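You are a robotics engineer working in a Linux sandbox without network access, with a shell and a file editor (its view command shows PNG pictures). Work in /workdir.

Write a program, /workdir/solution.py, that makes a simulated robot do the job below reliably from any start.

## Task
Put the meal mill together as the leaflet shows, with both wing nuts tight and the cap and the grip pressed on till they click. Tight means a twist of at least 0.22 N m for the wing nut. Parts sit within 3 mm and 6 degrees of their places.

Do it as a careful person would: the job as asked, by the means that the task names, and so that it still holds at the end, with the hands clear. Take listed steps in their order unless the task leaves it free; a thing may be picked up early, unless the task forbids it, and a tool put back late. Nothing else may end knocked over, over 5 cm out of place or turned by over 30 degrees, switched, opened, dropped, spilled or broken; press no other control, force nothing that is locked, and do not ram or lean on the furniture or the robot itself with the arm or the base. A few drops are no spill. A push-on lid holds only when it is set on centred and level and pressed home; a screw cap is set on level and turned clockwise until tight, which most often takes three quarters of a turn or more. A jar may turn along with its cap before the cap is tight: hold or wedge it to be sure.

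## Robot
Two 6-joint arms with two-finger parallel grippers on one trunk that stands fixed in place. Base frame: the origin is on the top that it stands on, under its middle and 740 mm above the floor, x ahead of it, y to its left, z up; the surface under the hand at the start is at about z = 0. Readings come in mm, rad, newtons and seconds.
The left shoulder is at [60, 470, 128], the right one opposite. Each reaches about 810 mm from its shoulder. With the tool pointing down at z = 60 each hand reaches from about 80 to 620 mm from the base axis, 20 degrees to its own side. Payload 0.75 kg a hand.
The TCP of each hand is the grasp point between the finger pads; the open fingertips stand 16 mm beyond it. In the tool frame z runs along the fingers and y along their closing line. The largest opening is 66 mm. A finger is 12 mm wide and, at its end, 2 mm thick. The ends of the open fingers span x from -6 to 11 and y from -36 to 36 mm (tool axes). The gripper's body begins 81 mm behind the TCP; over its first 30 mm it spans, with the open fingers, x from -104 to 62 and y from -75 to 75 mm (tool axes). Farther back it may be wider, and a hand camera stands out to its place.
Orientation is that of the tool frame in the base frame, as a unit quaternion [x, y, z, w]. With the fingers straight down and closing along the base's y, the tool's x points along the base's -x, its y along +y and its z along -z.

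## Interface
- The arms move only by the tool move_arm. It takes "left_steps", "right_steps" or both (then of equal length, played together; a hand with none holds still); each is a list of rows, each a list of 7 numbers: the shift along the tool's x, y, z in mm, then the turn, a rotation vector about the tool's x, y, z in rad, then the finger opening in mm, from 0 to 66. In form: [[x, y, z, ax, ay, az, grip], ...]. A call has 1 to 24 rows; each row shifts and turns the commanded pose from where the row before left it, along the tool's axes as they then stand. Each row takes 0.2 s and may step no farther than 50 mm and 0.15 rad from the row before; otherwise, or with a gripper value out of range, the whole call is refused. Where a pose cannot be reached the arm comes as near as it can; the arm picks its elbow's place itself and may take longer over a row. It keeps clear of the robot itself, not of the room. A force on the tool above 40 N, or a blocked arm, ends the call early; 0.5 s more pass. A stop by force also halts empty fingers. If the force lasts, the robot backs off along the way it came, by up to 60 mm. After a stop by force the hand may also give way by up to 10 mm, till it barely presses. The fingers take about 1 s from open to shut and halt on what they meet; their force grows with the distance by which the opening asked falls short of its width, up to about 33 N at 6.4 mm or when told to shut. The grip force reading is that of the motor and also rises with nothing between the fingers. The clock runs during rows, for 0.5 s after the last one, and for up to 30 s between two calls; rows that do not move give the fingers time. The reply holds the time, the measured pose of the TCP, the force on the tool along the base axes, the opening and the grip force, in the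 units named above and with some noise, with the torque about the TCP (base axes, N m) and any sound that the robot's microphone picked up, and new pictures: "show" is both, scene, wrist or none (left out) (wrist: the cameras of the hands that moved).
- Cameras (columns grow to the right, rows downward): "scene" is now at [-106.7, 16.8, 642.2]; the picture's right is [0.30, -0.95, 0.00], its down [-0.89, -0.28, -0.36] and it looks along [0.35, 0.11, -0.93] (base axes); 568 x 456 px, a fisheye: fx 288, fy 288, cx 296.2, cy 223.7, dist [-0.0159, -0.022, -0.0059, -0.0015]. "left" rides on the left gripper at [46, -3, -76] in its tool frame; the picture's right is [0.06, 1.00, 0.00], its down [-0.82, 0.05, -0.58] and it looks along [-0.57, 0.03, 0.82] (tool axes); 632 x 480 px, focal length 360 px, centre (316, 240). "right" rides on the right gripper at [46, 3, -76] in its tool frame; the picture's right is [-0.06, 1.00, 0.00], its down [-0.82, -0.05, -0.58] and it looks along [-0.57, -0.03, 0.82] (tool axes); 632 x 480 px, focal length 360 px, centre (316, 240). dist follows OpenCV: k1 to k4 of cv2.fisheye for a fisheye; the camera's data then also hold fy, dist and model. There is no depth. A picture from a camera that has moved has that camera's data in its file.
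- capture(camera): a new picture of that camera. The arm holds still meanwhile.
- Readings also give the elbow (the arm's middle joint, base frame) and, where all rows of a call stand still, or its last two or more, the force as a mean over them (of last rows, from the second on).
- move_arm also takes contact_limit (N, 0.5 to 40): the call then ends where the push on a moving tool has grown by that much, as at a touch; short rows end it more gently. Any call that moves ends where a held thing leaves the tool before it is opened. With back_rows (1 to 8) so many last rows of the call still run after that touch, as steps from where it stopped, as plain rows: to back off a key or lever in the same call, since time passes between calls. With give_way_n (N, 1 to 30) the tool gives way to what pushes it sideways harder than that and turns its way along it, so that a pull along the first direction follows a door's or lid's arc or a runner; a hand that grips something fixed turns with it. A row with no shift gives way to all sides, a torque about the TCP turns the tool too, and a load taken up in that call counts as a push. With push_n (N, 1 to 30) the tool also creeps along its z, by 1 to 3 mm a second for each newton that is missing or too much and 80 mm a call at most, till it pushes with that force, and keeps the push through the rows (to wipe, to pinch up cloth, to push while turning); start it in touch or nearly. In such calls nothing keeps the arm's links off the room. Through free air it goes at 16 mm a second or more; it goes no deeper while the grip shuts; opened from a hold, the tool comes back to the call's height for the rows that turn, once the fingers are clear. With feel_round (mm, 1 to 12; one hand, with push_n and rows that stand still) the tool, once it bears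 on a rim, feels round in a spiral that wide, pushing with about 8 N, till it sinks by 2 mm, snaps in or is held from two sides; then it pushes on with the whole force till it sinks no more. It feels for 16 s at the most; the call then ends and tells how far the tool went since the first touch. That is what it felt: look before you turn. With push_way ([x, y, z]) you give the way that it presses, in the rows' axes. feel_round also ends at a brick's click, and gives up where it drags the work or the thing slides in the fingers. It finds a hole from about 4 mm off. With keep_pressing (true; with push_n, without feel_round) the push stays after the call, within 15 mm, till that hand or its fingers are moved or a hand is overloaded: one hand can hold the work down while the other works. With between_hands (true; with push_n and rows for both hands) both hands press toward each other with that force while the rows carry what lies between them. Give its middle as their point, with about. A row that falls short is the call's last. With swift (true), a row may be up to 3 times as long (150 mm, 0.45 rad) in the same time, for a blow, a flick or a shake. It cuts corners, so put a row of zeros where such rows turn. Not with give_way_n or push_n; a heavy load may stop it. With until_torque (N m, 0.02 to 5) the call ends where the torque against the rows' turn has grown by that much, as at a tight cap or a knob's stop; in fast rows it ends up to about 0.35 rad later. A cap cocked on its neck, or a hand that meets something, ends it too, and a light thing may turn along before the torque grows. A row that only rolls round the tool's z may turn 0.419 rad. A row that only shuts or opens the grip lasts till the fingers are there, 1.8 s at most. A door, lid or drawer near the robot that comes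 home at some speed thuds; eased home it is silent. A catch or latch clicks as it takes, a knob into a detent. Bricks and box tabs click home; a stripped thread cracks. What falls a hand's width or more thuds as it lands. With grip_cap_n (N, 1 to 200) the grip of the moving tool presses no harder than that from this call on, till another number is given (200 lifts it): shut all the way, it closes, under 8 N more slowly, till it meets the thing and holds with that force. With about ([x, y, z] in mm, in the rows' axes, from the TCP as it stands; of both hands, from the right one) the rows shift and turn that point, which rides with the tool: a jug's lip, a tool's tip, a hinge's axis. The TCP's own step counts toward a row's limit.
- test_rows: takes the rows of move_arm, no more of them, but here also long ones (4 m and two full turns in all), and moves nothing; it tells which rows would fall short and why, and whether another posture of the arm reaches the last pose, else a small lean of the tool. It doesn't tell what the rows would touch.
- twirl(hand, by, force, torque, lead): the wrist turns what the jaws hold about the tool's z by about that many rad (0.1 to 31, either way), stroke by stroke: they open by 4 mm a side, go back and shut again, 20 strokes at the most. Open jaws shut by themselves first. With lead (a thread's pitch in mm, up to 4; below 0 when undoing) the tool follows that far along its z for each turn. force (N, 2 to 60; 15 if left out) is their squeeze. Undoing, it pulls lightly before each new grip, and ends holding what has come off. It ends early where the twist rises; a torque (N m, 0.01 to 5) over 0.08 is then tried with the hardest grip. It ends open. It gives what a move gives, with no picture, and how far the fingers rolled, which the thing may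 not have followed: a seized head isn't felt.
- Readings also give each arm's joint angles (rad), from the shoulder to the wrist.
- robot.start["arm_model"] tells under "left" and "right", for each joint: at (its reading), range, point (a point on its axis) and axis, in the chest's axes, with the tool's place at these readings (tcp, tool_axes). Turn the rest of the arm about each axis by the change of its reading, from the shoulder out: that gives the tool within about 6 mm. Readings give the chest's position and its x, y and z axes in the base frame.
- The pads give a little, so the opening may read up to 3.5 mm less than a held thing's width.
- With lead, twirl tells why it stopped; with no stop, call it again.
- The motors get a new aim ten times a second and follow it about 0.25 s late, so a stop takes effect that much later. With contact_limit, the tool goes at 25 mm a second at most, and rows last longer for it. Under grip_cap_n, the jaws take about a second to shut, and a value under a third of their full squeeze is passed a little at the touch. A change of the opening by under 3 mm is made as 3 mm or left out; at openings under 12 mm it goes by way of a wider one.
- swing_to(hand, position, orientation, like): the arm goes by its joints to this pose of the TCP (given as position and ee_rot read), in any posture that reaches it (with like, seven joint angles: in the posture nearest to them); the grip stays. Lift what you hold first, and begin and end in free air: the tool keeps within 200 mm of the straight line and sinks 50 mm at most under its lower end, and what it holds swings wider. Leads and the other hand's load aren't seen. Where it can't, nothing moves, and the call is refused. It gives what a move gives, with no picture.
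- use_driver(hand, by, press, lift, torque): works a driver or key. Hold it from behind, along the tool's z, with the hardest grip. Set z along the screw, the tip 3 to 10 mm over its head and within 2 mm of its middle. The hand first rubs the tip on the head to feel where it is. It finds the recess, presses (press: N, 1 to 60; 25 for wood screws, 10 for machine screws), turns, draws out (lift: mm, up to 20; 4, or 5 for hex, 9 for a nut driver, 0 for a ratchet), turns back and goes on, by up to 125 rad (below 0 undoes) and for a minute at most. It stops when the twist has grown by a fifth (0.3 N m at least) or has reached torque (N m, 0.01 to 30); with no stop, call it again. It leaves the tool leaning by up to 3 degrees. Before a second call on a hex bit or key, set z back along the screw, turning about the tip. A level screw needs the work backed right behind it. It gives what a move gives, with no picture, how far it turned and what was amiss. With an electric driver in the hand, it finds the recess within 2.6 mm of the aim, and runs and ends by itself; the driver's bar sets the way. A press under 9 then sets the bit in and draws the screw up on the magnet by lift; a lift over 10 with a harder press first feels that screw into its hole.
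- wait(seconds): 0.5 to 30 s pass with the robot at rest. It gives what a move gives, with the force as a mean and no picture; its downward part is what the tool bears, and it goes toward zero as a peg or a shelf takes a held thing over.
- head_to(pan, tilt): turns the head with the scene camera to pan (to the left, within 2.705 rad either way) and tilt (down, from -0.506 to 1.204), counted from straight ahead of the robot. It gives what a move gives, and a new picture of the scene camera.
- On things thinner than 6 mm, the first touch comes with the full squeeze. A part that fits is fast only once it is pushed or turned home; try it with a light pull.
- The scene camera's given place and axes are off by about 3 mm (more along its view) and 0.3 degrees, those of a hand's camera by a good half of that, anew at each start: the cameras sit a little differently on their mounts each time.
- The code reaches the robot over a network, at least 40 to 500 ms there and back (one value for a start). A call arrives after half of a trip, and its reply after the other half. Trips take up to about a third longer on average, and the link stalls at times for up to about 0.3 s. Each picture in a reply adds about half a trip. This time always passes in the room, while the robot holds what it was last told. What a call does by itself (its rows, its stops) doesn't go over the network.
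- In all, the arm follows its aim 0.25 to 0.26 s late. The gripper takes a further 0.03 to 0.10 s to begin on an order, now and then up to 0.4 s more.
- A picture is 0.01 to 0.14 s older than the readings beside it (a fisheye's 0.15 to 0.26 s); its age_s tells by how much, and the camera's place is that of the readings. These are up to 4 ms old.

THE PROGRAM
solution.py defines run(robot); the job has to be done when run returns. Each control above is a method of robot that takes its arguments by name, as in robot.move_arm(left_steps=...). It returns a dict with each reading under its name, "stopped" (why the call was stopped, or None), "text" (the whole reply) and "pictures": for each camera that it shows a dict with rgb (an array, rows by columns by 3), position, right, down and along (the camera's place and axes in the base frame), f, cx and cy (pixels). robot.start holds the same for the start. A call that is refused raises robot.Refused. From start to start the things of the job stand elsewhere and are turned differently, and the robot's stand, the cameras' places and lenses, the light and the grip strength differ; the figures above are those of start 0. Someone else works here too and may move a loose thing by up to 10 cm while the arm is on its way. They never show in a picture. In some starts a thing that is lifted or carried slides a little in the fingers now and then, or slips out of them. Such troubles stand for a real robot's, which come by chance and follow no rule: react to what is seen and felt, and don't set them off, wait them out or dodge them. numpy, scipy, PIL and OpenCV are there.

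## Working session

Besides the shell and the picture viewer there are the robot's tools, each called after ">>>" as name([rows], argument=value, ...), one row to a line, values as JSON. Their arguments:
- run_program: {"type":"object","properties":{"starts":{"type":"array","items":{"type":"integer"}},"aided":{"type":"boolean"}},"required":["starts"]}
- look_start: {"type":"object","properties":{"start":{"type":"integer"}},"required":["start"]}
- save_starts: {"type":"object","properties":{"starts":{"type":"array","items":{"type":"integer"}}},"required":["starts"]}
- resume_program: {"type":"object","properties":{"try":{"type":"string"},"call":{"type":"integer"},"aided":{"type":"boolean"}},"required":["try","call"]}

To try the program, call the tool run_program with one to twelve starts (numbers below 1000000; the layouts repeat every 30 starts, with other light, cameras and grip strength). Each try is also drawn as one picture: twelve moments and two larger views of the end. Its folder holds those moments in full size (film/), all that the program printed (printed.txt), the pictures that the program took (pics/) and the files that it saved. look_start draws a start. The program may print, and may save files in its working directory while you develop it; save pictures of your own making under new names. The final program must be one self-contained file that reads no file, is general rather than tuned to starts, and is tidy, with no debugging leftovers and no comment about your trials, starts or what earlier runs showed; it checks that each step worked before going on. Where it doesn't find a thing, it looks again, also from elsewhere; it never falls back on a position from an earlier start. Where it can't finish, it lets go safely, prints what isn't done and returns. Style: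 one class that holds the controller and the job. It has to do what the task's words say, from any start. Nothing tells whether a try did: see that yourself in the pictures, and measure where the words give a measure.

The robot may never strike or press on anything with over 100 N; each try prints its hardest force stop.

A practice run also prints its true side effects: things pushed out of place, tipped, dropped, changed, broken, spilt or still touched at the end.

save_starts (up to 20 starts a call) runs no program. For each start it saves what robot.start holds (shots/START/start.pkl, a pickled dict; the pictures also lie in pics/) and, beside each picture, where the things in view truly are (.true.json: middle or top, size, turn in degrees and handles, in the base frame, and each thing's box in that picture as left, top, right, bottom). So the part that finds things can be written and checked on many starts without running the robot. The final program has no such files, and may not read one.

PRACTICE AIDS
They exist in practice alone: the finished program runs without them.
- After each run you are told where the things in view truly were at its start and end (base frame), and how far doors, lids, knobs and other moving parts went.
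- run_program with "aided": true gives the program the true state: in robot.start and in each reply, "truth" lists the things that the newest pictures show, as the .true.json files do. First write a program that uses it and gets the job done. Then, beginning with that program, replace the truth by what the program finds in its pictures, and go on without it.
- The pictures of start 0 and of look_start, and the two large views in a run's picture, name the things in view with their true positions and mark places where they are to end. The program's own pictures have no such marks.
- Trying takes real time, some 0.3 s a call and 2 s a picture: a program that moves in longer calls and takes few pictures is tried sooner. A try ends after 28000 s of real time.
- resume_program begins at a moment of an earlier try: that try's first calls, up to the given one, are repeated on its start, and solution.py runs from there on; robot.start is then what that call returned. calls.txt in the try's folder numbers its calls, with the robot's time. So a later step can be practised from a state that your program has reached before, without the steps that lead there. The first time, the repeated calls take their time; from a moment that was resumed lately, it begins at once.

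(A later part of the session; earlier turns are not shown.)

```bash
cd /workdir; sed -n 1,360p src/g_work.py
```

```text
    # ---------------------------------------------------------------------- handling

    def track(self, hand):
        """Finds, in a picture by the hand's own camera, how its load lies in the fingers. Returns the view."""
        arm, tool, view = self.arms[hand], self.pose_at(hand), self.look(hand)
        load, sigma, pinch = arm.load, (1.5, 0.5, 1.5, 0.02, 0.06, 0.03), tool @ PINCH
        load.pose = tool @ arm.held
        screens = [joined(self.seated_parts())]
        improve([view], load, sigma, pinch, hops_for(load.kind, (0, 2.5), (2, 2.5), (4, 0.1)), screens)
        if load.fit < 0.6:
            find_slid([view], load, pinch, sigma, screens)
        arm.held = inv(tool) @ load.pose
        return view

    def check_hold(self, hand):
        """Looks how far the load has shifted in the fingers and, if that is much, notes its new place."""
        arm = self.arms[hand]
        held, kind = arm.held, arm.load.kind
        self.track(hand)
        moved = norm(placed(arm.held, kind.cloud) - placed(held, kind.cloud), axis=1).mean()
        self.report('   hold moved %.1f' % moved, arm.load, self.pose_at(hand) @ held)
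        if moved < 2 + kind.radius / 50:
            arm.held, arm.load.pose = held, self.pose_at(hand) @ held

    def side_views(self, hand, target, count):
        """Pictures of the work by the other hand, from sides well apart and clear of this hand's later poses."""
        arm, views = self.arms[hand], []
        own = unit(target - (self.pose_at(hand) @ arm.lens)[:3, 3])
        keep_off = [self.arm_cloud(hand, q) for q in self.joints_for(hand, np.array(arm.later)) if joint_room(q) > -0.5]

        def cost_of(rays):
            alike = sum((unit(rays[:, :2]) @ unit(view.pose[:2, 2])) ** 2 for view in views)
            return (4 * alike + (unit(rays) @ own) ** 2 + norm(rays, axis=1) / 150 + abs(unit(rays)[:, 2])
                    + self.random.uniform(0, 0.15, len(rays)))

        for _ in range(count):
            if self.face(OTHER[hand], target, 22, (180, 220, 270, 330), (8, 18, 30, 42), cost_of, keep_off, 90):
                views.append(self.look(OTHER[hand]))
        return views

    def seated_parts(self, *without):
        return [thing for thing in self.things if thing.seated and not any(thing is other for other in without)]

    def turning_parts(self):
        """What can turn and lean on the mill: the shaft, or later the crank, and then what rides on it."""
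        names = ('crank', 'grip') if self.is_seated('crank') else ('shaft', 'cone burr', 'worm', 'setting ring')
        return [thing for name in names for thing in self.all_named(name) if thing.seated]

    def move_turning(self, pose):
        """Notes a new pose of the first turning part, for those on it too."""
        parts = self.turning_parts()
        change = pose @ inv(parts[0].pose)
        for part in parts:
            part.pose = change @ part.pose

    def right_turning(self):
        """Takes the shaft to stand in the middle of its bearing and of the bridge, and the crank to hang on it."""
        for first in self.turning_parts()[:1]:
            foot = self.mill.pose @ STAGES[1].seat
            x, y, z = placed(inv(foot), self.named('bridge').pose[:3, 3]) if self.is_seated('bridge') else (0, 0, 1)
            pose = foot @ nudge([0, 0, 0, -y / z, x / z, 0]) @ rz(heading_of(inv(foot) @ first.pose))
            self.move_turning(pose @ CRANK_STAGE.seat @ DROOP if first.name == 'crank' else pose)

    def fit_turning(self, views, group, screens):
        """Fits the turning parts, joined as a group, to the views. Returns the freedom that they have."""
        if self.is_seated('crank'):
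            pivot, sigma, kind = group.pose, (0.5, 0.5, 0.7, 0.03, 0.03, 0.1), KINDS['crank']
            hub = shift(*pivot[:3, 3])
            group.pose = max(hub @ rz(np.arange(-0.9, 0.91, 0.03)) @ inv(hub) @ pivot,
                             key=lambda pose: match(views, kind, pose, 5))
            pivot, hops = group.pose, hops_for(kind, (3, 0.04), (4, 0.03), (5, 0.025))
        else:
            lean = 0.004 if self.is_seated('bush') else 0.03
            headings = [np.arctan2(*view.pose[1::-1, 2]) for view in views[1:] or views]
            leans = (lean, lean if abs(np.sin(headings[0] - headings[-1])) > 0.4 else 0.0007)
            pivot, sigma = shift(*placed(group.pose, (0, 0, 15))) @ rz(headings[0]), (0.1, 0.1, 0.5, *leans, 0.1)
            hops = hops_for(KINDS['shaft'], *((3 + i, size * leans[i]) for size in (1.5, 0.7) for i in (0, 1)))
        freedom = loose(group, sigma, pivot)
        improve(views, group, sigma, pivot, hops, screens)
        return freedom

    def sight(self, hand, focus, thing=None, sides=2):
        """Fits the cameras, the turning parts and one more thing to pictures of the mill near a point.

        The thing is the hand's load, or else a part that is given. Returns the views.
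        """
        arm = self.arms[hand]
        arm.trim = np.eye(4)
        if thing is None:
            thing, sigma, views = arm.load, (2, 2, 2, 0.03, 0.03, 0.02), [self.track(hand)]
        else:
            sigma = (3, 3, 0.3, 0.003, 0.003, 0.02) if thing.name == 'pan' else (1, 1, 3, 0.02, 0.02, 0.1)
            views = [self.look(hand)]
        views += self.side_views(hand, focus, sides)
        self.right_turning()
        given, turning = views[0].pose, self.turning_parts()
        riding = any(thing is part for part in turning)
        groups = [joined(self.seated_parts(thing, *turning))]
        groups += [joined([part for part in turning if part is not thing])] if turning else []
        freedoms = [loose(view, (1, 1, 1, 0.004, 0.004, 0.004), shift(*focus)) for view in views]
        refine(views, groups[:1], freedoms, (6, 4, 3, 2), [*groups[1:], thing], focus)
        if turning:
            freedoms.append(self.fit_turning(views, groups[1], [groups[0], *[thing] * (not riding)]))
            self.move_turning(groups[1].pose)
        if thing is arm.load:
            thing.pose = views[0].pose @ inv(given) @ thing.pose
        freedoms.append(loose(thing, sigma, shift(*middle_of(thing))))
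        improve(views, thing, sigma, freedoms[-1].pivot, hops_for(thing.kind, (0, 2.5), (1, 2.5), (2, 2.5)), groups)
        tool = views[0].pose @ inv(arm.lens)
        if thing is arm.load and thing.fit < 0.5 and find_slid(views[::-1], thing, tool @ PINCH, sigma, groups):
            arm.held, freedoms[-1] = inv(tool) @ thing.pose, loose(thing, sigma, shift(*middle_of(thing)))
        freedoms = [loose(free.item, free.sigma, free.pivot, free.pivot @ free.rest) for free in freedoms]
        refine(views, [*groups, thing], freedoms, (9, 6, 4, 3, 2, 2), focus=focus)
        if turning:
            pose = thing.pose
            self.move_turning(groups[1].pose)
            thing.pose, turning[0].fit = pose, groups[1].fit
        tool = thing.pose @ inv(arm.held) if thing is arm.load else views[0].pose @ inv(arm.lens)
        arm.trim = inv(self.pose_at(hand)) @ tool
        return views

    def grasp(self, thing, hand, grip):
        """Closes the hand, which stands before a part, on it. Returns whether it holds it."""
        arm, goal = self.arms[hand], thing.pose @ grip.pose
        self.straight(hand, goal @ shift(z=-12), 7)
        self.straight(hand, goal, 4)
        if self.error_from(hand, goal, goal[:3, 2]) > 1.5:
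            self.settle(hand, goal, goal[:3, 2], tolerance=1.2, tries=2)
        if grip.dip:
            self.straight(hand, goal @ shift(z=grip.dip), 1.5, touching=True, onward=True)
        self.report('grasp', Record(pose=self.pose_at(hand)), goal)
        self.open_to(hand, 0)
        if abs(arm.opening + 1.5 - grip.width) > 3 + grip.width / 8:
            self.report('bad width %.1f' % arm.opening, thing, thing.pose)
            self.release(hand, grip)
            return False
        arm.held = inv(self.pose_at(hand)) @ thing.pose
        arm.held[1, 3] = inv(grip.pose)[1, 3]
        arm.load, arm.width = thing, arm.opening
        return True

    def pick(self, thing, move):
        """Takes a part up from where it rests. Returns whether the hand holds it."""
        hand, grip, arm = move.hand, move.grip, self.arms[move.hand]
        thing.pose = thing.pose @ move.turn
        self.park(OTHER[hand])
        poses = [thing.pose @ grip.pose @ shift(z=-back) for back in (0, 20, 32, grip.run_up)]
        openings = np.minimum(grip.width + np.array([32, 22, 14]), FULL_OPENING)
        gaps = [min(7, self.least_gap(hand, poses, self.fixtures([thing]), opening)) for opening in openings]
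        arm.order = next(opening for opening, room in zip(openings, gaps) if room > gaps[-1] - 0.3)
        if not self.travel(hand, self.joints_for(hand, poses[-1])):
            return False
        self.straight(hand, poses[2])
        view, before = self.look(hand), thing.pose
        locate([view], thing, [before], 4, (1.5, 1.5, 0.7, 0.004, 0.004, 0.03), level=False)
        self.report('pre-grasp', thing, before)
        if thing.score < 0.25:
            thing.pose = before
            self.straight(hand, poses[-1])
            return False
        move.origin = thing.pose
        if not self.grasp(thing, hand, grip):
            return False
        self.straight(hand, shift(z=35) @ self.pose_at(hand), 6)
        before = thing.pose
        self.track(hand)
        self.report('in hand', thing, before)
        slid = norm(middle_of(thing) - placed(before, thing.kind.middle))
        if thing.name != 'shaft' and thing.fit < 0.48 + 0.12 * (slid > 7) - 0.07 * self.doubts[thing.name]:
            self.doubts[thing.name] += 1
            self.lower(move, move.origin)
            return False
        return True

    def release(self, hand, grip):
        """Lets go and backs away."""
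        self.arms[hand].load = None
        self.open_to(hand, grip.width + 9)
        self.straight(hand, self.pose_at(hand) @ shift(z=15 - grip.run_up))

    def lower(self, move, place):
        """Lowers the load, which is over a resting pose, till it touches down, and lets go of it."""
        hand, arm = move.hand, self.arms[move.hand]
        thing, goal, usual = arm.load, place @ inv(arm.held), place @ move.grip.pose
        if thing.fit < 0.5 or not self.least_gap(hand, [shift(z=2) @ goal], self.fixtures([thing]), arm.width):
            lowest = [placed(pose, thing.kind.mesh.corners)[:, 2].min() for pose in (place, usual @ arm.held)]
            goal = shift(z=np.clip(lowest[0] - lowest[1], 0, 15)) @ usual
        self.straight(hand, shift(z=10) @ goal, 7)
        self.straight(hand, shift(z=-0.5) @ goal, 3, touching=True)
        self.report('set down', thing, place)
        self.release(hand, move.grip)
        thing.pose = place

    def set_down(self, move, place):
        """Carries the load to a resting pose and leaves it there. Returns whether it got there."""
        if not self.travel(move.hand, self.joints_for(move.hand, shift(z=40) @ place @ move.grip.pose)):
            return False
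        self.track(move.hand)
        self.lower(move, place)
        return True

    def put_away(self, move):
        """Sets the load down at a free spot, or else where it came from."""
        hand, thing, grip = move.hand, self.arms[move.hand].load, move.grip
        turns, points = rz(np.arange(thing.kind.order) * 2 * pi / thing.kind.order), self.fixtures([thing])
        places = np.concatenate([[move.origin], *(place @ turns for place in self.free_places(thing))])
        costs = self.first_costs(hand, (places @ grip.pose)[None], [grip], (0, 0, 40))[0] + (places[:, 2, 2] < 0.9)
        chosen = (places[i] for i in np.argsort(costs)[:200] if i and costs[i] < np.inf
                  and self.table_cost(hand, thing.kind, places[i], grip, points) < 1
                  and self.allowed(hand, self.joints_for(hand, places[i] @ grip.pose), False))
        if not any(self.set_down(move, place) for place in (*islice(chosen, 3), move.origin)):
            raise RuntimeError(f'there is no way to put the {thing.name} down')

    # ----------------------------------------------------------------------- fitting

    def before_seat(self, step, move, distance):
        """The pose of a part on its way, so far before its seat."""
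        pose = self.seat_of(step) @ shift(*(-distance * step.seat[:3, :3].T @ step.way)) @ move.goal
        if step.name == 'bridge' and distance > 40:
            pose = shift(*(placed(self.named('shaft').pose, (0, 0, 196)) - self.mill.pose[:3, 3])[:2]) @ pose
        return pose

    def tool_for(self, step, move, distance):
        return self.before_seat(step, move, distance) @ inv(self.arms[move.hand].held)

    def ahead(self, step, move):
        """How far the load has still to go."""
        return (self.seat_of(step) - self.arms[move.hand].load.pose)[:3, 3] @ self.way_of(step)

    def advance(self, step, move, distance, stride):
        """Moves the load on along its way, a stride at a time, till it falls short. Returns whether it got there."""
        ahead = self.ahead(step, move)
        for target in np.linspace(ahead, distance, int(abs(ahead - distance) / stride) + 2)[1:]:
            self.straight(move.hand, self.tool_for(step, move, target), 2.5, touching=True, onward=True)
            if self.ahead(step, move) - target > 4.5:
                return False
        return True

    def wiggle(self, step, move):
        """Presses the load lightly on what stops it, while it circles and turns a little."""
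        hand, share = move.hand, np.linspace(0, 1, 24)
        sway = 1.4 * np.sin(pi * share) * [np.cos(6 * pi * share), np.sin(6 * pi * share)]
        poses = (self.before_seat(step, move, self.ahead(step, move) - 3.5) @ shift(*sway)
                 @ rz(step.slew * np.sin(2 * pi * share)) @ inv(self.arms[hand].held))
        path = self.joints_for(hand, poses)
        if joint_room(path).min() > -JOINT_SPARE:
            self.follow(hand, path, touching=True, onward=True)

    def astray(self, step, move):
        """How far the load's nose is beside its way."""
        offset = (self.arms[move.hand].load.pose - self.before_seat(step, move, self.ahead(step, move)))[:3]
        return norm(np.cross(offset @ np.append(step.nose, 1), self.way_of(step)))

    def has_room(self, step, move):
        """Whether the hand can get to the seat with the load as it lies in the fingers."""
        hand, arm = move.hand, self.arms[move.hand]
        tools = [self.tool_for(step, move, distance) for distance in (step.entry, step.gates[0], move.drop)]
        path, points = self.joints_for(hand, np.array(tools)), self.fixtures([arm.load])
        return (joint_room(path).min() > -JOINT_SPARE
                and all(self.clearance(hand, q, points, arm.width, enough=2, laden=False) > -2 for q in path))

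    def aim_at(self, step, move, gate):
        """Lines the load up, by sight, just before a gate. Returns whether that worked."""
        hand, way, arm = move.hand, self.way_of(step), self.arms[move.hand]
        for attempt in range(4):
            self.sight(hand, placed(self.before_seat(step, move, gate), step.nose))
            self.report('sighted', arm.load, self.before_seat(step, move, gate + 4))
            if gate != step.gates[0]:
                self.lead_shaft()
            if not self.has_room(step, move):
                return False
            fit = min(arm.load.fit, self.named('crank').fit if step.base == 'crank' else 1)
            error = self.error_from(hand, self.tool_for(step, move, self.ahead(step, move)))
            sure = error < 3 + attempt / 2 and fit > 0.5 - 0.08 * attempt
            miss = self.settle(hand, self.tool_for(step, move, gate + (4 if sure else 7)), way, 4.0)
            self.report('settled %.2f' % miss, arm.load, self.before_seat(step, move, gate + 4))
            if sure:
                return True
        return False

    def lead_shaft(self):
        """Takes it that the part which is threaded on the loose shaft leads it upright."""
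        if not self.is_seated('bush'):
            self.right_turning()

    def pass_gate(self, step, move, gate):
        """Leads the load through a gate, and from the last one on to its seat. Returns whether it got there."""
        hand, load, last = move.hand, self.arms[move.hand].load, gate == step.gates[-1]
        past = move.drop + step.click if last else gate - 9
        for attempt in range(4):
            if gate != step.gates[0] and not attempt:
                self.advance(step, move, gate + 3, 14)
            elif not self.aim_at(step, move, gate):
                break
            for wiggles in range(2):
                if wiggles:
                    self.wiggle(step, move)
                if self.advance(step, move, max(gate - 9, past), 5) and past < gate - 9:
                    self.advance(step, move, past - step.beyond, 10)
                self.check_hold(hand)
                short = self.ahead(step, move) - past
                self.report('gate %d/%d short %.1f' % (gate, wiggles, short), load, self.before_seat(step, move, gate))
                if short < -5.5 or self.astray(step, move) > 6 or load.fit < 0.25:
                    break
                if short < (4 if past < gate - 9 else 3):
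                    self.lead_shaft()
                    return True
            back = max(8, gate + 6 - self.ahead(step, move))
            self.straight(hand, shift(*(-back * self.way_of(step))) @ self.pose_at(hand), 3, touching=True)
        return False

    def seat_error(self, step, move, thing, sides):
        """Finds a part that was let go on the mill. Returns how far it stands off its seat."""
        sigma, screens = (1, 1, 3, 0.02, 0.02, 0.1), self.seated_parts()
        thing.pose = self.before_seat(step, move, 0) @ step.rest
        views = self.sight(move.hand, middle_of(thing), thing, sides)
        best = thing.fit + 0.08, thing.fit, thing.pose
        for distance in range(0, int(step.gates[0]) + 8, 6) if thing.fit < 0.62 else ():
            thing.pose = self.before_seat(step, move, distance) @ step.rest
            if thing.kind.order in (2, 4) and thing.name != 'bridge':
                best_turn(views, thing)
            refine(views, [thing], [loose(thing, sigma)], (9, 5, 3, 2), screens)
            best = max(best, (thing.fit, thing.fit, thing.pose), key=lambda trial: trial[0])
        _, thing.fit, thing.pose = best
        home = self.before_seat(step, move, 0) @ step.rest
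        self.report('let go', thing, home)
        return max((home - thing.pose)[:3, 3] @ self.way_of(step), 25 * norm(np.cross(home[:3, 2], thing.pose[:3, 2])))

    def recover(self, thing):
        """Looks on the table for a part that was lost. Returns whether it is found."""
        self.forget(thing)
        for everywhere in (False, True, False, True):
            self.search(thing.name, everywhere)
            for other in self.all_named(thing.name):
                if not (other.seated or other.sure):
                    self.inspect(other)
            if thing.name not in self.missing():
                return True
        return False

    def insert(self, step, move):
        """Brings the load to its seat and lets go of it there. Returns whether it sits there."""
        hand, arm = move.hand, self.arms[move.hand]
        thing, first = arm.load, step.gates[0]
        entry = shift(z=30 * step.way[0]) @ self.tool_for(step, move, step.entry)
        if not (self.has_room(step, move) and self.travel(hand, self.joints_for(hand, entry))):
            return False
        self.straight(hand, self.tool_for(step, move, step.entry))
        arm.later = [self.tool_for(step, move, distance) @ shift(z=-back)
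                     for distance, back in ((step.entry, 0), (first, 0), (0, 0), (0, move.grip.run_up - 15))]
        if step.entry > first + 40:
            self.sight(hand, middle_of(thing), sides=1)
            self.report('entry', thing, self.before_seat(step, move, step.entry))
        self.straight(hand, self.tool_for(step, move, first + 11), 5)
        for _ in range(3):
            gates = [gate for gate in step.gates if gate < self.ahead(step, move) + 3] or step.gates[-1:]
            try:
                if not (all(self.pass_gate(step, move, gate) for gate in gates) or step.click and self.clicked):
                    break
```

```bash
cd /workdir; sed -n 360,700p src/g_work.py
```

```text
                    break
                if step.click:
                    self.push_home(hand, middle_of(thing), self.way_of(step), step.click + 6)
            except InterruptedError as slip:
                print(slip)
            self.release(hand, move.grip)
            for sides in (1, 2):
                error = self.seat_error(step, move, thing, sides)
                if thing.fit > 0.55:
                    break
            home = error < max(2.2, move.drop - 1) + step.click
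            if step.click and self.clicked:
                thing.fit, home = 1.0, True
            if thing.fit < 0.45 and self.recover(thing):
                return False
            if thing.fit < 0.45:
                if thing.fit < 0.25 or not home:
                    raise RuntimeError(f'the {thing.name} is lost')
                thing.pose = self.before_seat(step, move, 0) @ step.rest
                self.things.append(thing)
            if home:
                thing.seated = True
                return True
            self.open_to(hand, move.grip.width + 12)
            if not self.grasp(thing, hand, move.grip):
                return False
        self.straight(hand, self.tool_for(step, move, step.entry), 5, touching=True)
        self.straight(hand, entry)
        return False

    # --------------------------------------------------------------------- fastening

    def stand_over(self, thing, base, spot, opening, tip=0.0):
        """Brings the fingertips, as upright as can be, over a part on the mill and to a spot in the frame of base.

        The point of the fingertips that is meant lies at x = tip. Returns the hand that stands there, or None.
        """
        point = placed(base.pose, spot)
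        for lean, hand in product(range(0, 41, 2), sorted(SIDE, key=lambda hand: norm(SHOULDER[hand] - point))):
            axes = pointing(np.arctan2(*(point - SHOULDER[hand])[1::-1]), radians(lean)) @ shift(-tip, 0, -16)
            poses = shift(*point) @ shift(z=np.array([0, 32])) @ axes
            if joint_room(self.joints_for(hand, poses)).min() > 0.04:
                break
        else:
            return None
        self.park(OTHER[hand])
        self.arms[hand].order = FULL_OPENING
        if not self.travel(hand, self.joints_for(hand, poses[1])):
            return None
        self.arms[hand].later = [pose @ rz(roll) for pose in poses for roll in np.linspace(-2.8, 2.8, 9)]
        self.sight(hand, point, thing)
        self.open_to(hand, opening)
        goal = shift(*placed(base.pose, spot)) @ axes
        miss = self.settle(hand, goal, tolerance=0.8)
        self.report('over lean %d miss %.1f' % (lean, miss), Record(pose=self.pose_at(hand)), goal)
        if miss > 2.5:
            self.stand_back(hand)
            return None
        return hand

    def stand_back(self, hand):
        self.straight(hand, shift(z=32) @ self.pose_at(hand))
        self.open_to(hand, FULL_OPENING)

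    def rolled(self, hand):
        """The angle of the last joint, clockwise from above."""
        return SIDE[hand] * self.arms[hand].joints[5]

    def roll(self, hand, angle, pace=0.14, ease=0.0, **options):
        """Turns the last joint to an angle. Returns whether it got there.

        The other joints are meanwhile taken back towards their stance, by the share ease.
        """
        arm = self.arms[hand]
        first = backward(hand, arm.aim)
        change = np.append(ease * (arm.stance - arm.joints)[:5].clip(-0.02, 0.02), SIDE[hand] * angle - first[5])
        path = np.linspace(first, first + change, int(abs(change).max() / pace) + 2)[1:]
        return self.send(hand, forward(hand, path), **options)

    def twist(self, hand):
        """The torque with which the work resists a clockwise turn."""
        return -np.dot(self.reply[hand + '_moment'], forward(hand, self.arms[hand].joints)[:3, 2])

    def find_wings(self, hand, nut):
        """Finds how a nut under the hand is turned. Returns the roll at which the fingers fit between its wings."""
        seen = Record(**vars(nut))
        locate([self.look(hand)], seen, nut.pose @ rz(np.arange(0, pi, 0.15)), 3, (1, 1, 1.5, 0.01, 0.01, 0.1),
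               level=False)
        self.report('wings', seen, nut.pose)
        if seen.fit > 0.35:
            self.note_turn(nut, pi / 2 - (heading_of(inv(nut.pose) @ seen.pose) + pi / 2) % pi)
        x, y = (inv(self.pose_at(hand)) @ nut.pose)[:2, 1]
        return (self.rolled(hand) + np.arctan2(y, x) + ROLL_RANGE) % pi - ROLL_RANGE

    def note_turn(self, nut, turn):
        """Notes that a nut has gone on down its thread by this angle."""
        nut.pose, nut.turned = nut.pose @ rz(-turn), nut.turned + turn
        nut.pose[2, 3] = max(BRIDGE_TOP, nut.pose[2, 3] - THREAD_PITCH * turn / (2 * pi))

    def stroke(self, hand, last):
        """Rolls the hand on to an angle, in small steps where the twist rises. Returns the twists felt in those."""
        twists = []
        for _ in range(3):
            if self.roll(hand, last, 0.07, until_torque=0.16):
                break
            for angle in np.arange(self.rolled(hand), last + 0.1, 0.025)[:24]:
                self.roll(hand, angle)
                twists.append(self.twist(hand))
                if is_tight(twists):
                    return twists
        return twists

    def screw(self, nut, most):
        """Runs a wing nut down its post, with the fingers as a fork between its wings.

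        Returns whether it is tight, or has been turned by the angle most.
        """
        side = np.sign(placed(inv(self.mill.pose), nut.pose[:3, 3])[1])
        hand = self.stand_over(nut, self.mill, (0, side * POST, BRIDGE_TOP + 6.5), 50)
        if not hand:
            return False
        arm, twists = self.arms[hand], []
        arm.stance = arm.goal
        for _ in range(20):
            first = self.find_wings(hand, nut)
            self.roll(hand, first, ease=0.7)
            self.open_to(hand, 22)
            if arm.opening < 25:
                twists += self.stroke(hand, min(ROLL_RANGE - 0.1, first + FORK_PLAY + most - nut.turned + 0.2))
                self.note_turn(nut, max(0.0, self.rolled(hand) - first - FORK_PLAY))
                self.report('stroke %.2f..%.2f twist %.2f %s turns %.2f' % (first, self.rolled(hand), self.twist(hand), np.round(twists, 2), nut.turned / 2 / pi), Record(pose=self.pose_at(hand)), self.pose_at(hand, np.append(arm.stance[:5], arm.joints[5])))
                self.roll(hand, self.rolled(hand) - 0.3)
            self.open_to(hand, 50)
            self.peek(hand, nut)
            if is_tight(twists) or nut.turned > most:
                break
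        self.stand_back(hand)
        views = self.sight(hand, middle_of(nut), nut, 1)
        locate(views, nut, nut.pose @ rz(np.arange(0, pi, 0.15)), 4, (0.5, 0.5, 3, 0.02, 0.02, 0.1), level=False)
        self.report('nut %.1f over its bottom' % (nut.pose[2, 3] - BRIDGE_TOP), nut, nut.pose)
        return (is_tight(twists) or nut.turned > most) and nut.pose[2, 3] < BRIDGE_TOP + 3.5

    def fasten(self, nut):
        """Screws a wing nut on. The first stays a little loose till the second is tight, to keep the bridge level."""
        nut.turned = 0.0
        others = [other for other in self.all_named(nut.name) if other.seated and other is not nut]
        if not others:
            self.screw(nut, SNUG_TURN)
        elif not all(any(self.screw(each, np.inf) for _ in range(3)) for each in (nut, *others)):
            raise RuntimeError('a wing nut does not get tight')

    def push_home(self, hand, point, way, travel):
        """Pushes along way with a point of the hand, harder step by step, till there is a click.

        The joints are aimed off by as much as they give under each force, so that the push is a
        straight one. It ends where the hand has gone farther than travel.
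        """
        arm, start = self.arms[hand], self.pose_at(hand)
        force = felt = depth = 0.0
        while not self.clicked and force < 60 and depth < travel:
            force += 3.0 if felt < 35 else 12.0
            joints = self.joints_for(hand, shift(*(depth * way)) @ start)
            give = bending(hand, joints + arm.offsets, point + depth * way, force * way)
            if np.isnan(give).any():
                break
            moved = self.send(hand, [forward(hand, joints + arm.lag + give + JOINT_FRICTION * (give / 0.01).clip(-1, 1))])
            felt, depth = -np.dot(self.reply[hand + '_wrist_force'], way), (self.pose_at(hand) - start)[:3, 3] @ way
            self.report('push %.0f %s' % (force, np.round(self.reply[hand + '_wrist_force'])), Record(pose=self.pose_at(hand)), start)
            if not moved or norm(np.cross((self.pose_at(hand) - start)[:3, 3], way)) > 7:
                break
        arm.way = np.zeros(6)
        self.follow(hand, [arm.joints] * 2, touching=True)

    def press(self, step, thing):
        """Pushes on the top of a part with the closed fingers. Returns whether it has clicked."""
        top = thing.kind.mesh.corners[:, 2].max()
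        hand = self.stand_over(thing, thing, (0, 0, top + 3), 0, 7.5)
        if hand:
            way = self.way_of(step)
            self.straight(hand, shift(*(4 * way)) @ self.pose_at(hand), 2, touching=True, onward=True)
            self.push_home(hand, placed(thing.pose, (0, 0, top)), way, step.click + 6)
            self.stand_back(hand)
            self.seat_error(step, Record(hand=hand, goal=np.eye(4)), thing, 1)
            self.peek(hand, thing)
        return self.clicked

    def square_crank(self):
        """Turns the crank by its grip till it lies along the bridge, as in the leaflet."""
        grip, axis = self.named('grip'), self.mill.pose
        for _ in range(3):
            hand = abs(placed(inv(axis), middle_of(grip))[0]) > 2.5 and self.stand_over(grip, grip, (0, 0, 40), 48, 3.6)
            if not hand:
                break
            x, y, _ = placed(inv(axis), middle_of(grip))
            turns = axis @ rz(np.linspace(0, np.arctan2(-x, -y), int(abs(x) / 2) + 2)) @ inv(axis)
            path = self.joints_for(hand, turns @ self.pose_at(hand))
            if joint_room(path).min() > -JOINT_SPARE:
                self.open_to(hand, 0)
                self.follow(hand, path, touching=True, onward=True)
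                self.open_to(hand, 48)
                self.move_turning(turns[-1] @ self.named('crank').pose)
            self.stand_back(hand)
            self.sight(hand, middle_of(grip), grip, 1)
            self.report('squared from %.1f to %.1f' % (x, placed(inv(axis), middle_of(grip))[0]), grip, grip.pose)

    def check_pan(self):
        """Looks whether the pan, which lies loose in the mill, is still home, and pushes it back if not."""
        step, pan = STAGES[0], self.named('pan')
        seat, points = self.seat_of(step), self.fixtures([pan])
        ways = sorted(((self.seat_cost(hand, step, seat, grip, points)[0] + grip.cost, hand, grip) for hand in SIDE
                       for grip in pan.kind.grips if grip.pose[1, 3] < -25), key=lambda way: way[0])
        for _, hand, grip in [way for way in ways if way[0] < np.inf][:3]:
            arm, move = self.arms[hand], Record(hand=hand, grip=grip, goal=np.eye(4))
            arm.order, arm.later = grip.width + 14, [seat @ grip.pose]
            self.park(OTHER[hand])
            if self.travel(hand, self.joints_for(hand, pan.pose @ grip.pose @ shift(z=15 - grip.run_up))):
                pan.seated = False
                error = self.seat_error(step, move, pan, 1)
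                pan.seated = True
                if error < 2 or pan.fit < 0.45:
                    break
                if self.grasp(pan, hand, grip):
                    with suppress(InterruptedError):
                        self.advance(step, move, -step.beyond, 5)
                    self.release(hand, grip)
        pan.pose, self.jolted = seat, False

    # ----------------------------------------------------------------------- the job

    def fetch(self, step):
        """A loose part for a stage, just seen from near."""
        side, searches = np.sign(step.seat[1, 3]), 0
        for _ in range(12):
            spare = [thing for thing in self.all_named(step.name) if not thing.seated]
            if not spare:
                self.search(step.name, searches % 2 == 1)
                searches += 1
                continue
            thing = max(spare, key=lambda thing: side * thing.pose[1, 3])
            if self.inspect(thing):
                return thing
        raise RuntimeError(f'the {step.name} is not to be found')

    def handle(self, thing, step=None, depth=0):
        """Makes one move with a part, or with one that is in its way.

        Returns whether the part has come to its seat or, without a stage, to a free spot.
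        """
        move = self.plan(thing, step)
        if move is None:
            blocker = self.blocker(thing, step) if depth < 2 else None
            if blocker is not None and self.inspect(blocker):
                self.handle(blocker, None, depth + 1)
            return False
        arm = self.arms[move.hand]
        arm.move = move
        try:
            if self.pick(thing, move):
                if self.insert(step, move) if move.final else self.set_down(move, move.goal):
                    return move.final or not step
                if arm.load is not None:
                    self.put_away(move)
            self.failures.append((move.hand, id(move.grip)))
        except InterruptedError as slip:
            print(slip)
            self.stand_back(move.hand)
            self.recover(thing)
        return False

    def make_room(self):
        """Moves the parts that are in the way to free spots."""
        for _ in range(10):
            misplaced = self.misplaced()
            if not misplaced:
                break
            thing = misplaced[self.random.integers(len(misplaced))]
            if self.inspect(thing):
                self.handle(thing)
            elif thing.name in self.missing():
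                self.search(thing.name, False)

    def fit_part(self, step):
        """Does one stage of the leaflet, or raises a RuntimeError."""
        self.clicked = False
        for _ in range(16):
            if self.jolted and self.is_seated('pan'):
                self.check_pan()
            thing = self.fetch(step)
            if self.handle(thing, step):
                break
        else:
            raise RuntimeError(f'the {step.name} does not go into its place')
        if step.name == 'wing nut':
            self.fasten(thing)
        if step.click and not (self.clicked or any(self.press(step, thing) for _ in range(3))):
            raise RuntimeError(f'the {step.name} does not click')

    def prepare(self):
        """Calibrates the arms and finds all things."""
        if not self.find_mill():
            raise RuntimeError('the mill is not in sight')
        for hand in SIDE:
            self.park(hand)
        self.find_clutter()
        self.find(self.survey(self.calibrate()), ['block', 'board', *self.missing()])
        if self.missing():
            self.search(None, True)

    def clear_hands(self):
        """Puts down what a hand still holds, and takes both arms away from the mill."""
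        for hand, arm in self.arms.items():
            with suppress(RuntimeError, InterruptedError, self.robot.Refused):
                if arm.load is not None:
                    self.put_away(arm.move)
                self.park(hand)

    def run(self):
        """Does the job, or as much of it as can be done in order."""
        to_do = list(STAGES)
        try:
            self.prepare()
            self.make_room()
            while to_do:
                self.fit_part(to_do[0])
                del to_do[0]
            self.square_crank()
            print('The meal mill is put together.')
        except (RuntimeError, ValueError, self.robot.Refused) as trouble:
            print(f'Stopped: {trouble}. Not done:', ', '.join(step.name for step in to_do) or 'setting the crank straight')
        if self.mill:
            self.clear_hands()


def run(robot):
    Assembler(robot).run()
```

```bash
cd /workdir; cat src/b_models.py src/b_parts.py
```

```text
# -------------------------------------------------------------------------- the hand

FINGER = ((-30, -15.2, 18.1, 2.8, 19.6), (16, -1.3, 8.5, -0.4, 1.3))      # z, x from, to, y from, to
PINCH = shift(3, 0, 9)
FINGER_ROOT = ((-75, -24, 24, 4, 24), (-44, -27, 27, 3, 24), (-30, -18, 19, 2.8, 20))
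HAND_BOXES = ((-22, 22, -76, 76, -108, -75), (20, 66, -13, 13, -92, -66), (-105, -25, -28, 28, -138, -91),
              (-33, 33, -32, 32, -235, -81))


def finger_loft(sections, opening, side=1, grow=0.0):
    return capped(*(rectangle(x0 - grow, x1 + grow,
                              *sorted(side * (opening / 2 + y) for y in (y0 - grow, y1 + grow)),
                              z + grow * (z > 0)) for z, x0, x1, y0, y1 in sections))


def fingers(opening, grow=0.0, sections=FINGER_ROOT[:2] + FINGER):
    return [finger_loft(sections, opening, side, grow) for side in (-1, 1)]


def planes_of(lofts):
    """The bounding planes of each loft's convex hull, as one padded array."""
    planes = [np.unique(ConvexHull(loft.reshape(-1, 3)).equations.round(6), axis=0) for loft in lofts]
    return np.array([np.resize(p, (max(map(len, planes)), 4)) for p in planes], np.float32)


HAND_BODY = [box(*size) for size in HAND_BOXES]
BODY_PLANES = planes_of(HAND_BODY)
FINGER_PLANES = planes_of([finger_loft(FINGER, 0), finger_loft(FINGER_ROOT, 0)])
HAND_CLOUD = cloud_of(solid(*HAND_BODY, *fingers(FULL_OPENING)), 10)
HAND_CORNERS = np.unique(np.concatenate([loft[1:-1].reshape(-1, 3) for loft in (*HAND_BODY, *fingers(1.0))]), axis=0)


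def within(points, low, high):
    """The points that lie inside a box."""
    (x, y, z), low, high = points.T, np.float32(low), np.float32(high)
    return points.take(np.flatnonzero((x > low[0]) & (x < high[0]) & (y > low[1]) & (y < high[1])
                                      & (z > low[2]) & (z < high[2])), axis=0)


def gap(points, planes):
    """The least distance, or somewhat less, of any of the points from any of the hulls."""
    if not len(points):
        return np.inf
    flat = planes.reshape(-1, 4)
    return float((flat[:, :3] @ points.T + flat[:, 3:]).reshape(*planes.shape[:2], -1).max(1).min())


def rod(start, end, radius):
    """The loft of a rod of the robot."""
    axis = unit(np.subtract(end, start))
    u = unit(np.cross(axis, (0.3, 0.5, 0.8)))
    ring = circle(radius, 0, int(radius / 2))[:, :2] @ [u, np.cross(axis, u)]
    return np.linspace(start, end, int(norm(np.subtract(end, start)) / 14) + 2)[:, None] + ring


FEET = solid(rod((-10, 0, -10), (-70, 0, 680), 42), lathe((58, 0), (58, 60), (0, 60)),
             *(lathe((112, 0), (112, 14), (72, 16), (72, 85), (60, 90), (60, 165), (0, 165)) + shoulder * (1, 1, 0)
               for shoulder in SHOULDER.values()))
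FEET_CLOUD = cloud_of(FEET, 10)


# ------------------------------------------------------------------------- the parts
# Each has its origin in the middle of its bottom. Ears, lugs and wings lie along y.

ROUND = 24
PITCHES = (0, -12, 12, -24, 24, -33, 33, -40, 40, -44, 46, 50, 54)
STEEP_PITCHES = (*PITCHES, -50, -60, 62, -72, 72, -84, 84)


def pinches(width, spots, depth, pitches=PITCHES, headings=(0,), cost=0.0, axes=np.eye(4), dip=0.0):
    """Grips that close on a spot of a part, depth behind the fingertips. The first spot is best.

    With dip, the fingers are aimed so much deeper, to have their tips on the table.
    """
    return [Record(width=width, cost=cost + 0.3 * rank + abs(pitch) / 100, dip=dip,
                   pose=shift(*spot) @ axes @ pointing(radians(heading), radians(pitch)) @ shift(-3, 0, depth - 16))
            for rank, spot in enumerate(spots) for heading in headings for pitch in pitches]


def round_pinches(width, z, depth=5, headings=(0,)):
    """Grips across a turned part; those off its axis are for when it lies on its side."""
    return [*pinches(width, [(0, 0, z)], depth, STEEP_PITCHES, headings),
            *(grip for x in (-2.5, 2.5) for grip in pinches(width, [(x, 0, z)], depth, (-43, -40, 47, 50), headings))]


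def kind_of(colour, lofts, order=ROUND, tilts=(0,), grips=(), painted=None):
    """A kind of thing. It looks the same at order turns, and can rest at these tilts about y.

    A tilt that is a pair also gives a roll about the thing's own axis.
    """
    mesh = solid(*lofts)
    middle = (mesh.corners.min(0) + mesh.corners.max(0)) / 2
    rests = [ry(tilt) @ rz(roll) @ shift(*-middle) for tilt, roll in radians([np.r_[t, 0][:2] for t in tilts])]
    radius = norm(mesh.corners - middle, axis=1).max()
    cloud = cloud_of(mesh, 3.0 if len(grips) or len(lofts) > 9 and radius < 200 else 6.0 if radius < 90 else 12.0)
    for grip in grips:
        seen = placed(inv(grip.pose), cloud)
        grip.run_up = max(55.0, 40 - seen[(abs(seen[:, :2]) < (35, grip.width / 2 + 25)).all(1), 2].min())
    return Record(colour=colour, mesh=mesh, paint=solid(*lofts[:painted]), cloud=cloud, middle=middle,
                  radius=radius, order=order,
                  rests=[shift(z=-placed(rest, mesh.corners)[:, 2].min()) @ rest for rest in rests],
                  grips=[g for g in grips if gap(placed(inv(g.pose), cloud), BODY_PLANES) > 8])


def tray_ring(inset, z):
    return octagon(inset - 28.6, 28.6 - inset, inset - 27, 59.4 - inset, z, 2.2)


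POST = 74.0
CRANK_ARM = 110.0
LEG = np.array([(-49.6, 33.6), (-41.6, 30.6), (49.6, 30.6), (49.6, 49.6), (-49.6, 49.6)])
WING = placed(rz(pi / 2) @ rx(pi / 2),
              prism([(7.5, 2), (12, 3), (19, 12), (19, 20), (12.3, 21), (7.5, 13)], -2, 2))
PANELS = list(product(range(6, 200, 88), range(-204, 200, 102)))
WALL_PINCHES = [Record(width=2.0, dip=0.0, cost=0.1 + abs(pitch) / 100 + abs(abs(side) - 30) / 200,
                       pose=rz(radians(side)) @ shift(48.5, 0, 47) @ ry(radians(24))
                       @ pointing(way * pi / 2, radians(pitch)) @ shift(-3, 0, -8))
                for side in (-45, -30, -15, 0, 15, 30, 45) for way in (-1, 1) for pitch in (-20, 0, 20, 35)]

KINDS = {
    'mill': kind_of('red', [
        box(-73.8, 58.8, -83.6, 83.6, 0.4, 8), box(-49.6, 49.6, -49.6, 49.6, 46.8, 73.4),
        box(40, 49.6, -31, 31, 8, 46.8), prism(LEG, 8, 46.8)[:-1], prism(LEG[::-1] * (1, -1), 8, 46.8)[:-1],
        lathe((37, 73.4), (37, 95.2), (29.1, 95.2), (29.1, 80.1), (23.6, 80.1), (23.6, 74.2), (4.6, 74.2),
              (4.6, 74.1), count=32),
        *(lathe((5, 8), (5, 8.6), (0, 9.5), count=12) + (x, y, 0) for x in (-57.9, 43.7) for y in (-69.6, 69.6)),
        *both_ways(soft_box(-12.4, 12.4, 46, 86.1, 49.2, 72.4, 1.6), mouth(rectangle(28.8, 36.7, -6, 6, 95.2)),
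                   lathe((3.85, 73), (3.85, 206.1), (2.9, 207.9), (0, 207.9), count=16) + (0, POST, 0))], 1),
    'pan': kind_of('dark', [
        soft_box(-5.5, 5.5, -59.2, -26.5, 8.3, 31.4, 1.4),
        capped(tray_ring(0, 0), tray_ring(0, 33.6), tray_ring(0.4, 33.6), tray_ring(0.4, 1.2))], 1,
        grips=[*pinches(11, [(0, -50, 22), (0, -46, 22)], 10, (0, -8, 8, -15, 15, -20, 20, -25, 25, -35, 35, 45), (90, 270)),
               *pinches(58, [(0, 10, 24), (0, -12, 24), (0, 35, 24)], 8, PITCHES, (90, 270), 0.5),
               *pinches(1.2, [(0, 59, 27)], 8, PITCHES, (0, 180), 1.0)], painted=1),
    'shaft': kind_of('steel', [
        lathe((0, 0), (2.8, 0), (4, 2), (4, 22), (8, 22), (8, 27.5), square(10, 27.5), square(10, 91),
              (5, 96.6), (5, 166), square(7.1, 166), square(7.1, 178.2), (2.9, 184), (2.9, 193.2), (1.5, 196),
              (0, 196))], 4, (91.2,),
        [*pinches(10, [(0, 0, 135), (0, 0, 110)], 12, STEEP_PITCHES, (0, 22, 45, 68)),
         *pinches(10, [(0, 0, 105)], 3.5, (-84, -72, -60, -44, 46, 62, 72, 84), cost=1.0)]),
    'cone burr': kind_of('dark', [
        lathe(square(10.3, 0), (20.7, 0), (17.75, 17), (12.35, 34), square(10.3, 34), square(10.3, 0))], 4, (0, 104, 180),
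        pinches(37, [(0, 0, 13), (0, 0, 19)], 8, STEEP_PITCHES, range(0, 90, 15))),
    'worm': kind_of('gold', [
        lathe(square(10.4, 0), (11.1, 0), (11.1, 32), square(10.4, 32), square(10.4, 0))], 4, (0, 90),
        pinches(23, [(0, 0, 19)], 8, STEEP_PITCHES, range(0, 90, 15))),
    'ring burr': kind_of('dark', [
        lathe((23.3, 0), (28.75, 0), (28.75, 28), (23.3, 28), (23.3, 0), count=32),
        *both_ways(box(-4.5, 4.5, 28.4, 35.6, 8, 17.7))], 2, (0,),
        pinches(58, [(0, 0, 20), (0, 0, 16)], 8, STEEP_PITCHES, range(45, 136, 9))),
    'hopper': kind_of('steel', [
        lathe((31, 0), (32.6, 0), (32.6, 14.5), (57.8, 66), (55.5, 66), (29.9, 13.4), (23.3, 13), (23.3, 10), (31, 10),
              (31, 0), count=32),
        *both_ways(box(-12.8, 12.8, 56.5, 87.6, 60.2, 66), mouth(circle(5.05, 66), 0, POST))], 2,
        grips=WALL_PINCHES, painted=1),
    'spacer': kind_of('dark', [lathe((4.8, 0), (8.8, 0), (8.8, 20), (5.0, 20), (4.8, 0))], ROUND, (0, 90),
                      round_pinches(18, 12, 6)),
    'bridge': kind_of('red', [
        box(-14, 14, -90, 90, 0, 10), mouth(circle(8.1, 10)), *both_ways(mouth(circle(4.8, 10), 0, POST))], 2,
        grips=[*pinches(28, [(0, 0, 5), (0, 20, 5), (0, -20, 5)], 4, PITCHES[:9], (90,)),
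               *pinches(28, [(0, 0, 8), (0, 35, 8), (0, -35, 8)], 3, PITCHES[:9], (90,), 0.6)]),
    'bush': kind_of('gold', [
        lathe((5.1, 0), (7.8, 0), (7.8, 10), (12, 10), (12, 22), (5.1, 22), (5.1, 0))], ROUND, (0, 90, 180),
        [*round_pinches(24, 16.5, 4), *pinches(24, [(0, 0, 14)], 4, (-140, -130, 130, 140))]),
    'wing nut': kind_of('gold', [lathe((4.3, 0), (8, 0), (8, 11), (4.3, 11), (4.3, 0)), *both_ways(WING)], 2,
                        (0, 90, (90, 18), (90, -18)),
                        [*round_pinches(38, 16),
                         *pinches(37, [(0, 0, 16)], 5, (-84, -78, -72, 62, 68, 74, 84), (-18, 18), 1.0, dip=2.5),
                         *pinches(11, [(-4, 0, 5.5)], 4, PITCHES[:9], (90, 270), 1.0, ry(-pi / 2))]),
    'setting ring': kind_of('gold', [lathe((5.1, 0), (16.2, 0), (16.2, 13.5), (5.1, 13.5), (5.1, 0))], ROUND, (0, 90),
                            round_pinches(32, 9)),
    'crank': kind_of('dark', [
        lathe((0, 0), (11.9, 0), (11.9, 13.7), square(7.1, 13.7), square(7.1, 0)),
        box(10, CRANK_ARM - 9, -7, 7, 5.1, 12.4),
        lathe((0, 0), (10.8, 0), (10.8, 13.7), (0, 13.7)) + (CRANK_ARM, 0, 0),
        lathe((3.9, 13.7), (3.9, 42), (2.5, 44.8), (0, 44.8), count=16) + (CRANK_ARM, 0, 0)], 1,
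        grips=pinches(14, [(30, 0, 9), (45, 0, 9), (65, 0, 9)], 5, PITCHES[:9], (0, 180)), painted=3),
    'grip': kind_of('wood', [
        lathe((0, 1), (4.2, 1), (4.2, 0), (13, 0), (13.1, 34), (15.5, 46), (13, 55.8), (6.5, 59.7), (0, 59.7))],
        ROUND, (0, 87), [*pinches(26, [(0, 0, 26)], 8, STEEP_PITCHES), *pinches(31, [(0, 0, 45)], 10)]),
    'cap': kind_of('dark', [lathe((0, 1), (3.2, 1), (3.2, 0), (9.7, 0), (9.7, 15.7), (5.8, 19.8), (0, 19.8))], ROUND,
                   (0, 90, 180), [*round_pinches(20, 10, 6), *pinches(20, [(0, 0, 9)], 5, (-140, -130, 130, 140))]),
    'block': kind_of('brown', [box(-35, 35, -55, 55, 0, 26)], 2),
    'board': kind_of('brown', [box(-50, 50, -50, 50, 0, 12),
                               *(box(x - 3, x + 3, y - 3, y + 3, 12, 20) for x in (-26, 26) for y in (-26, 26))], 4),
    'rest': kind_of('brown', [box(-6, 6, -39, 39, 0, 12), *both_ways(box(-28, 28, 39, 51, 0, 12))], 2),
    'tin': kind_of('gold', [lathe((66, 0), (66, 150)), lathe((66, 150), (66, 176), (0, 176))], painted=1),
    'leaflet': kind_of('red', [placed(shift(-75) @ ry(-pi / 3), loft) for loft in (
        *(mouth(rectangle(x + 12, x + 36, y + 34, y + 68, 0.1)) for x, y in PANELS), box(0, 303, -209, 209, -3, 0),
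        *(mouth(rectangle(x, x + 88, y, y + 102, 0)) for x, y in PANELS))], 1, painted=len(PANELS)),
}
```

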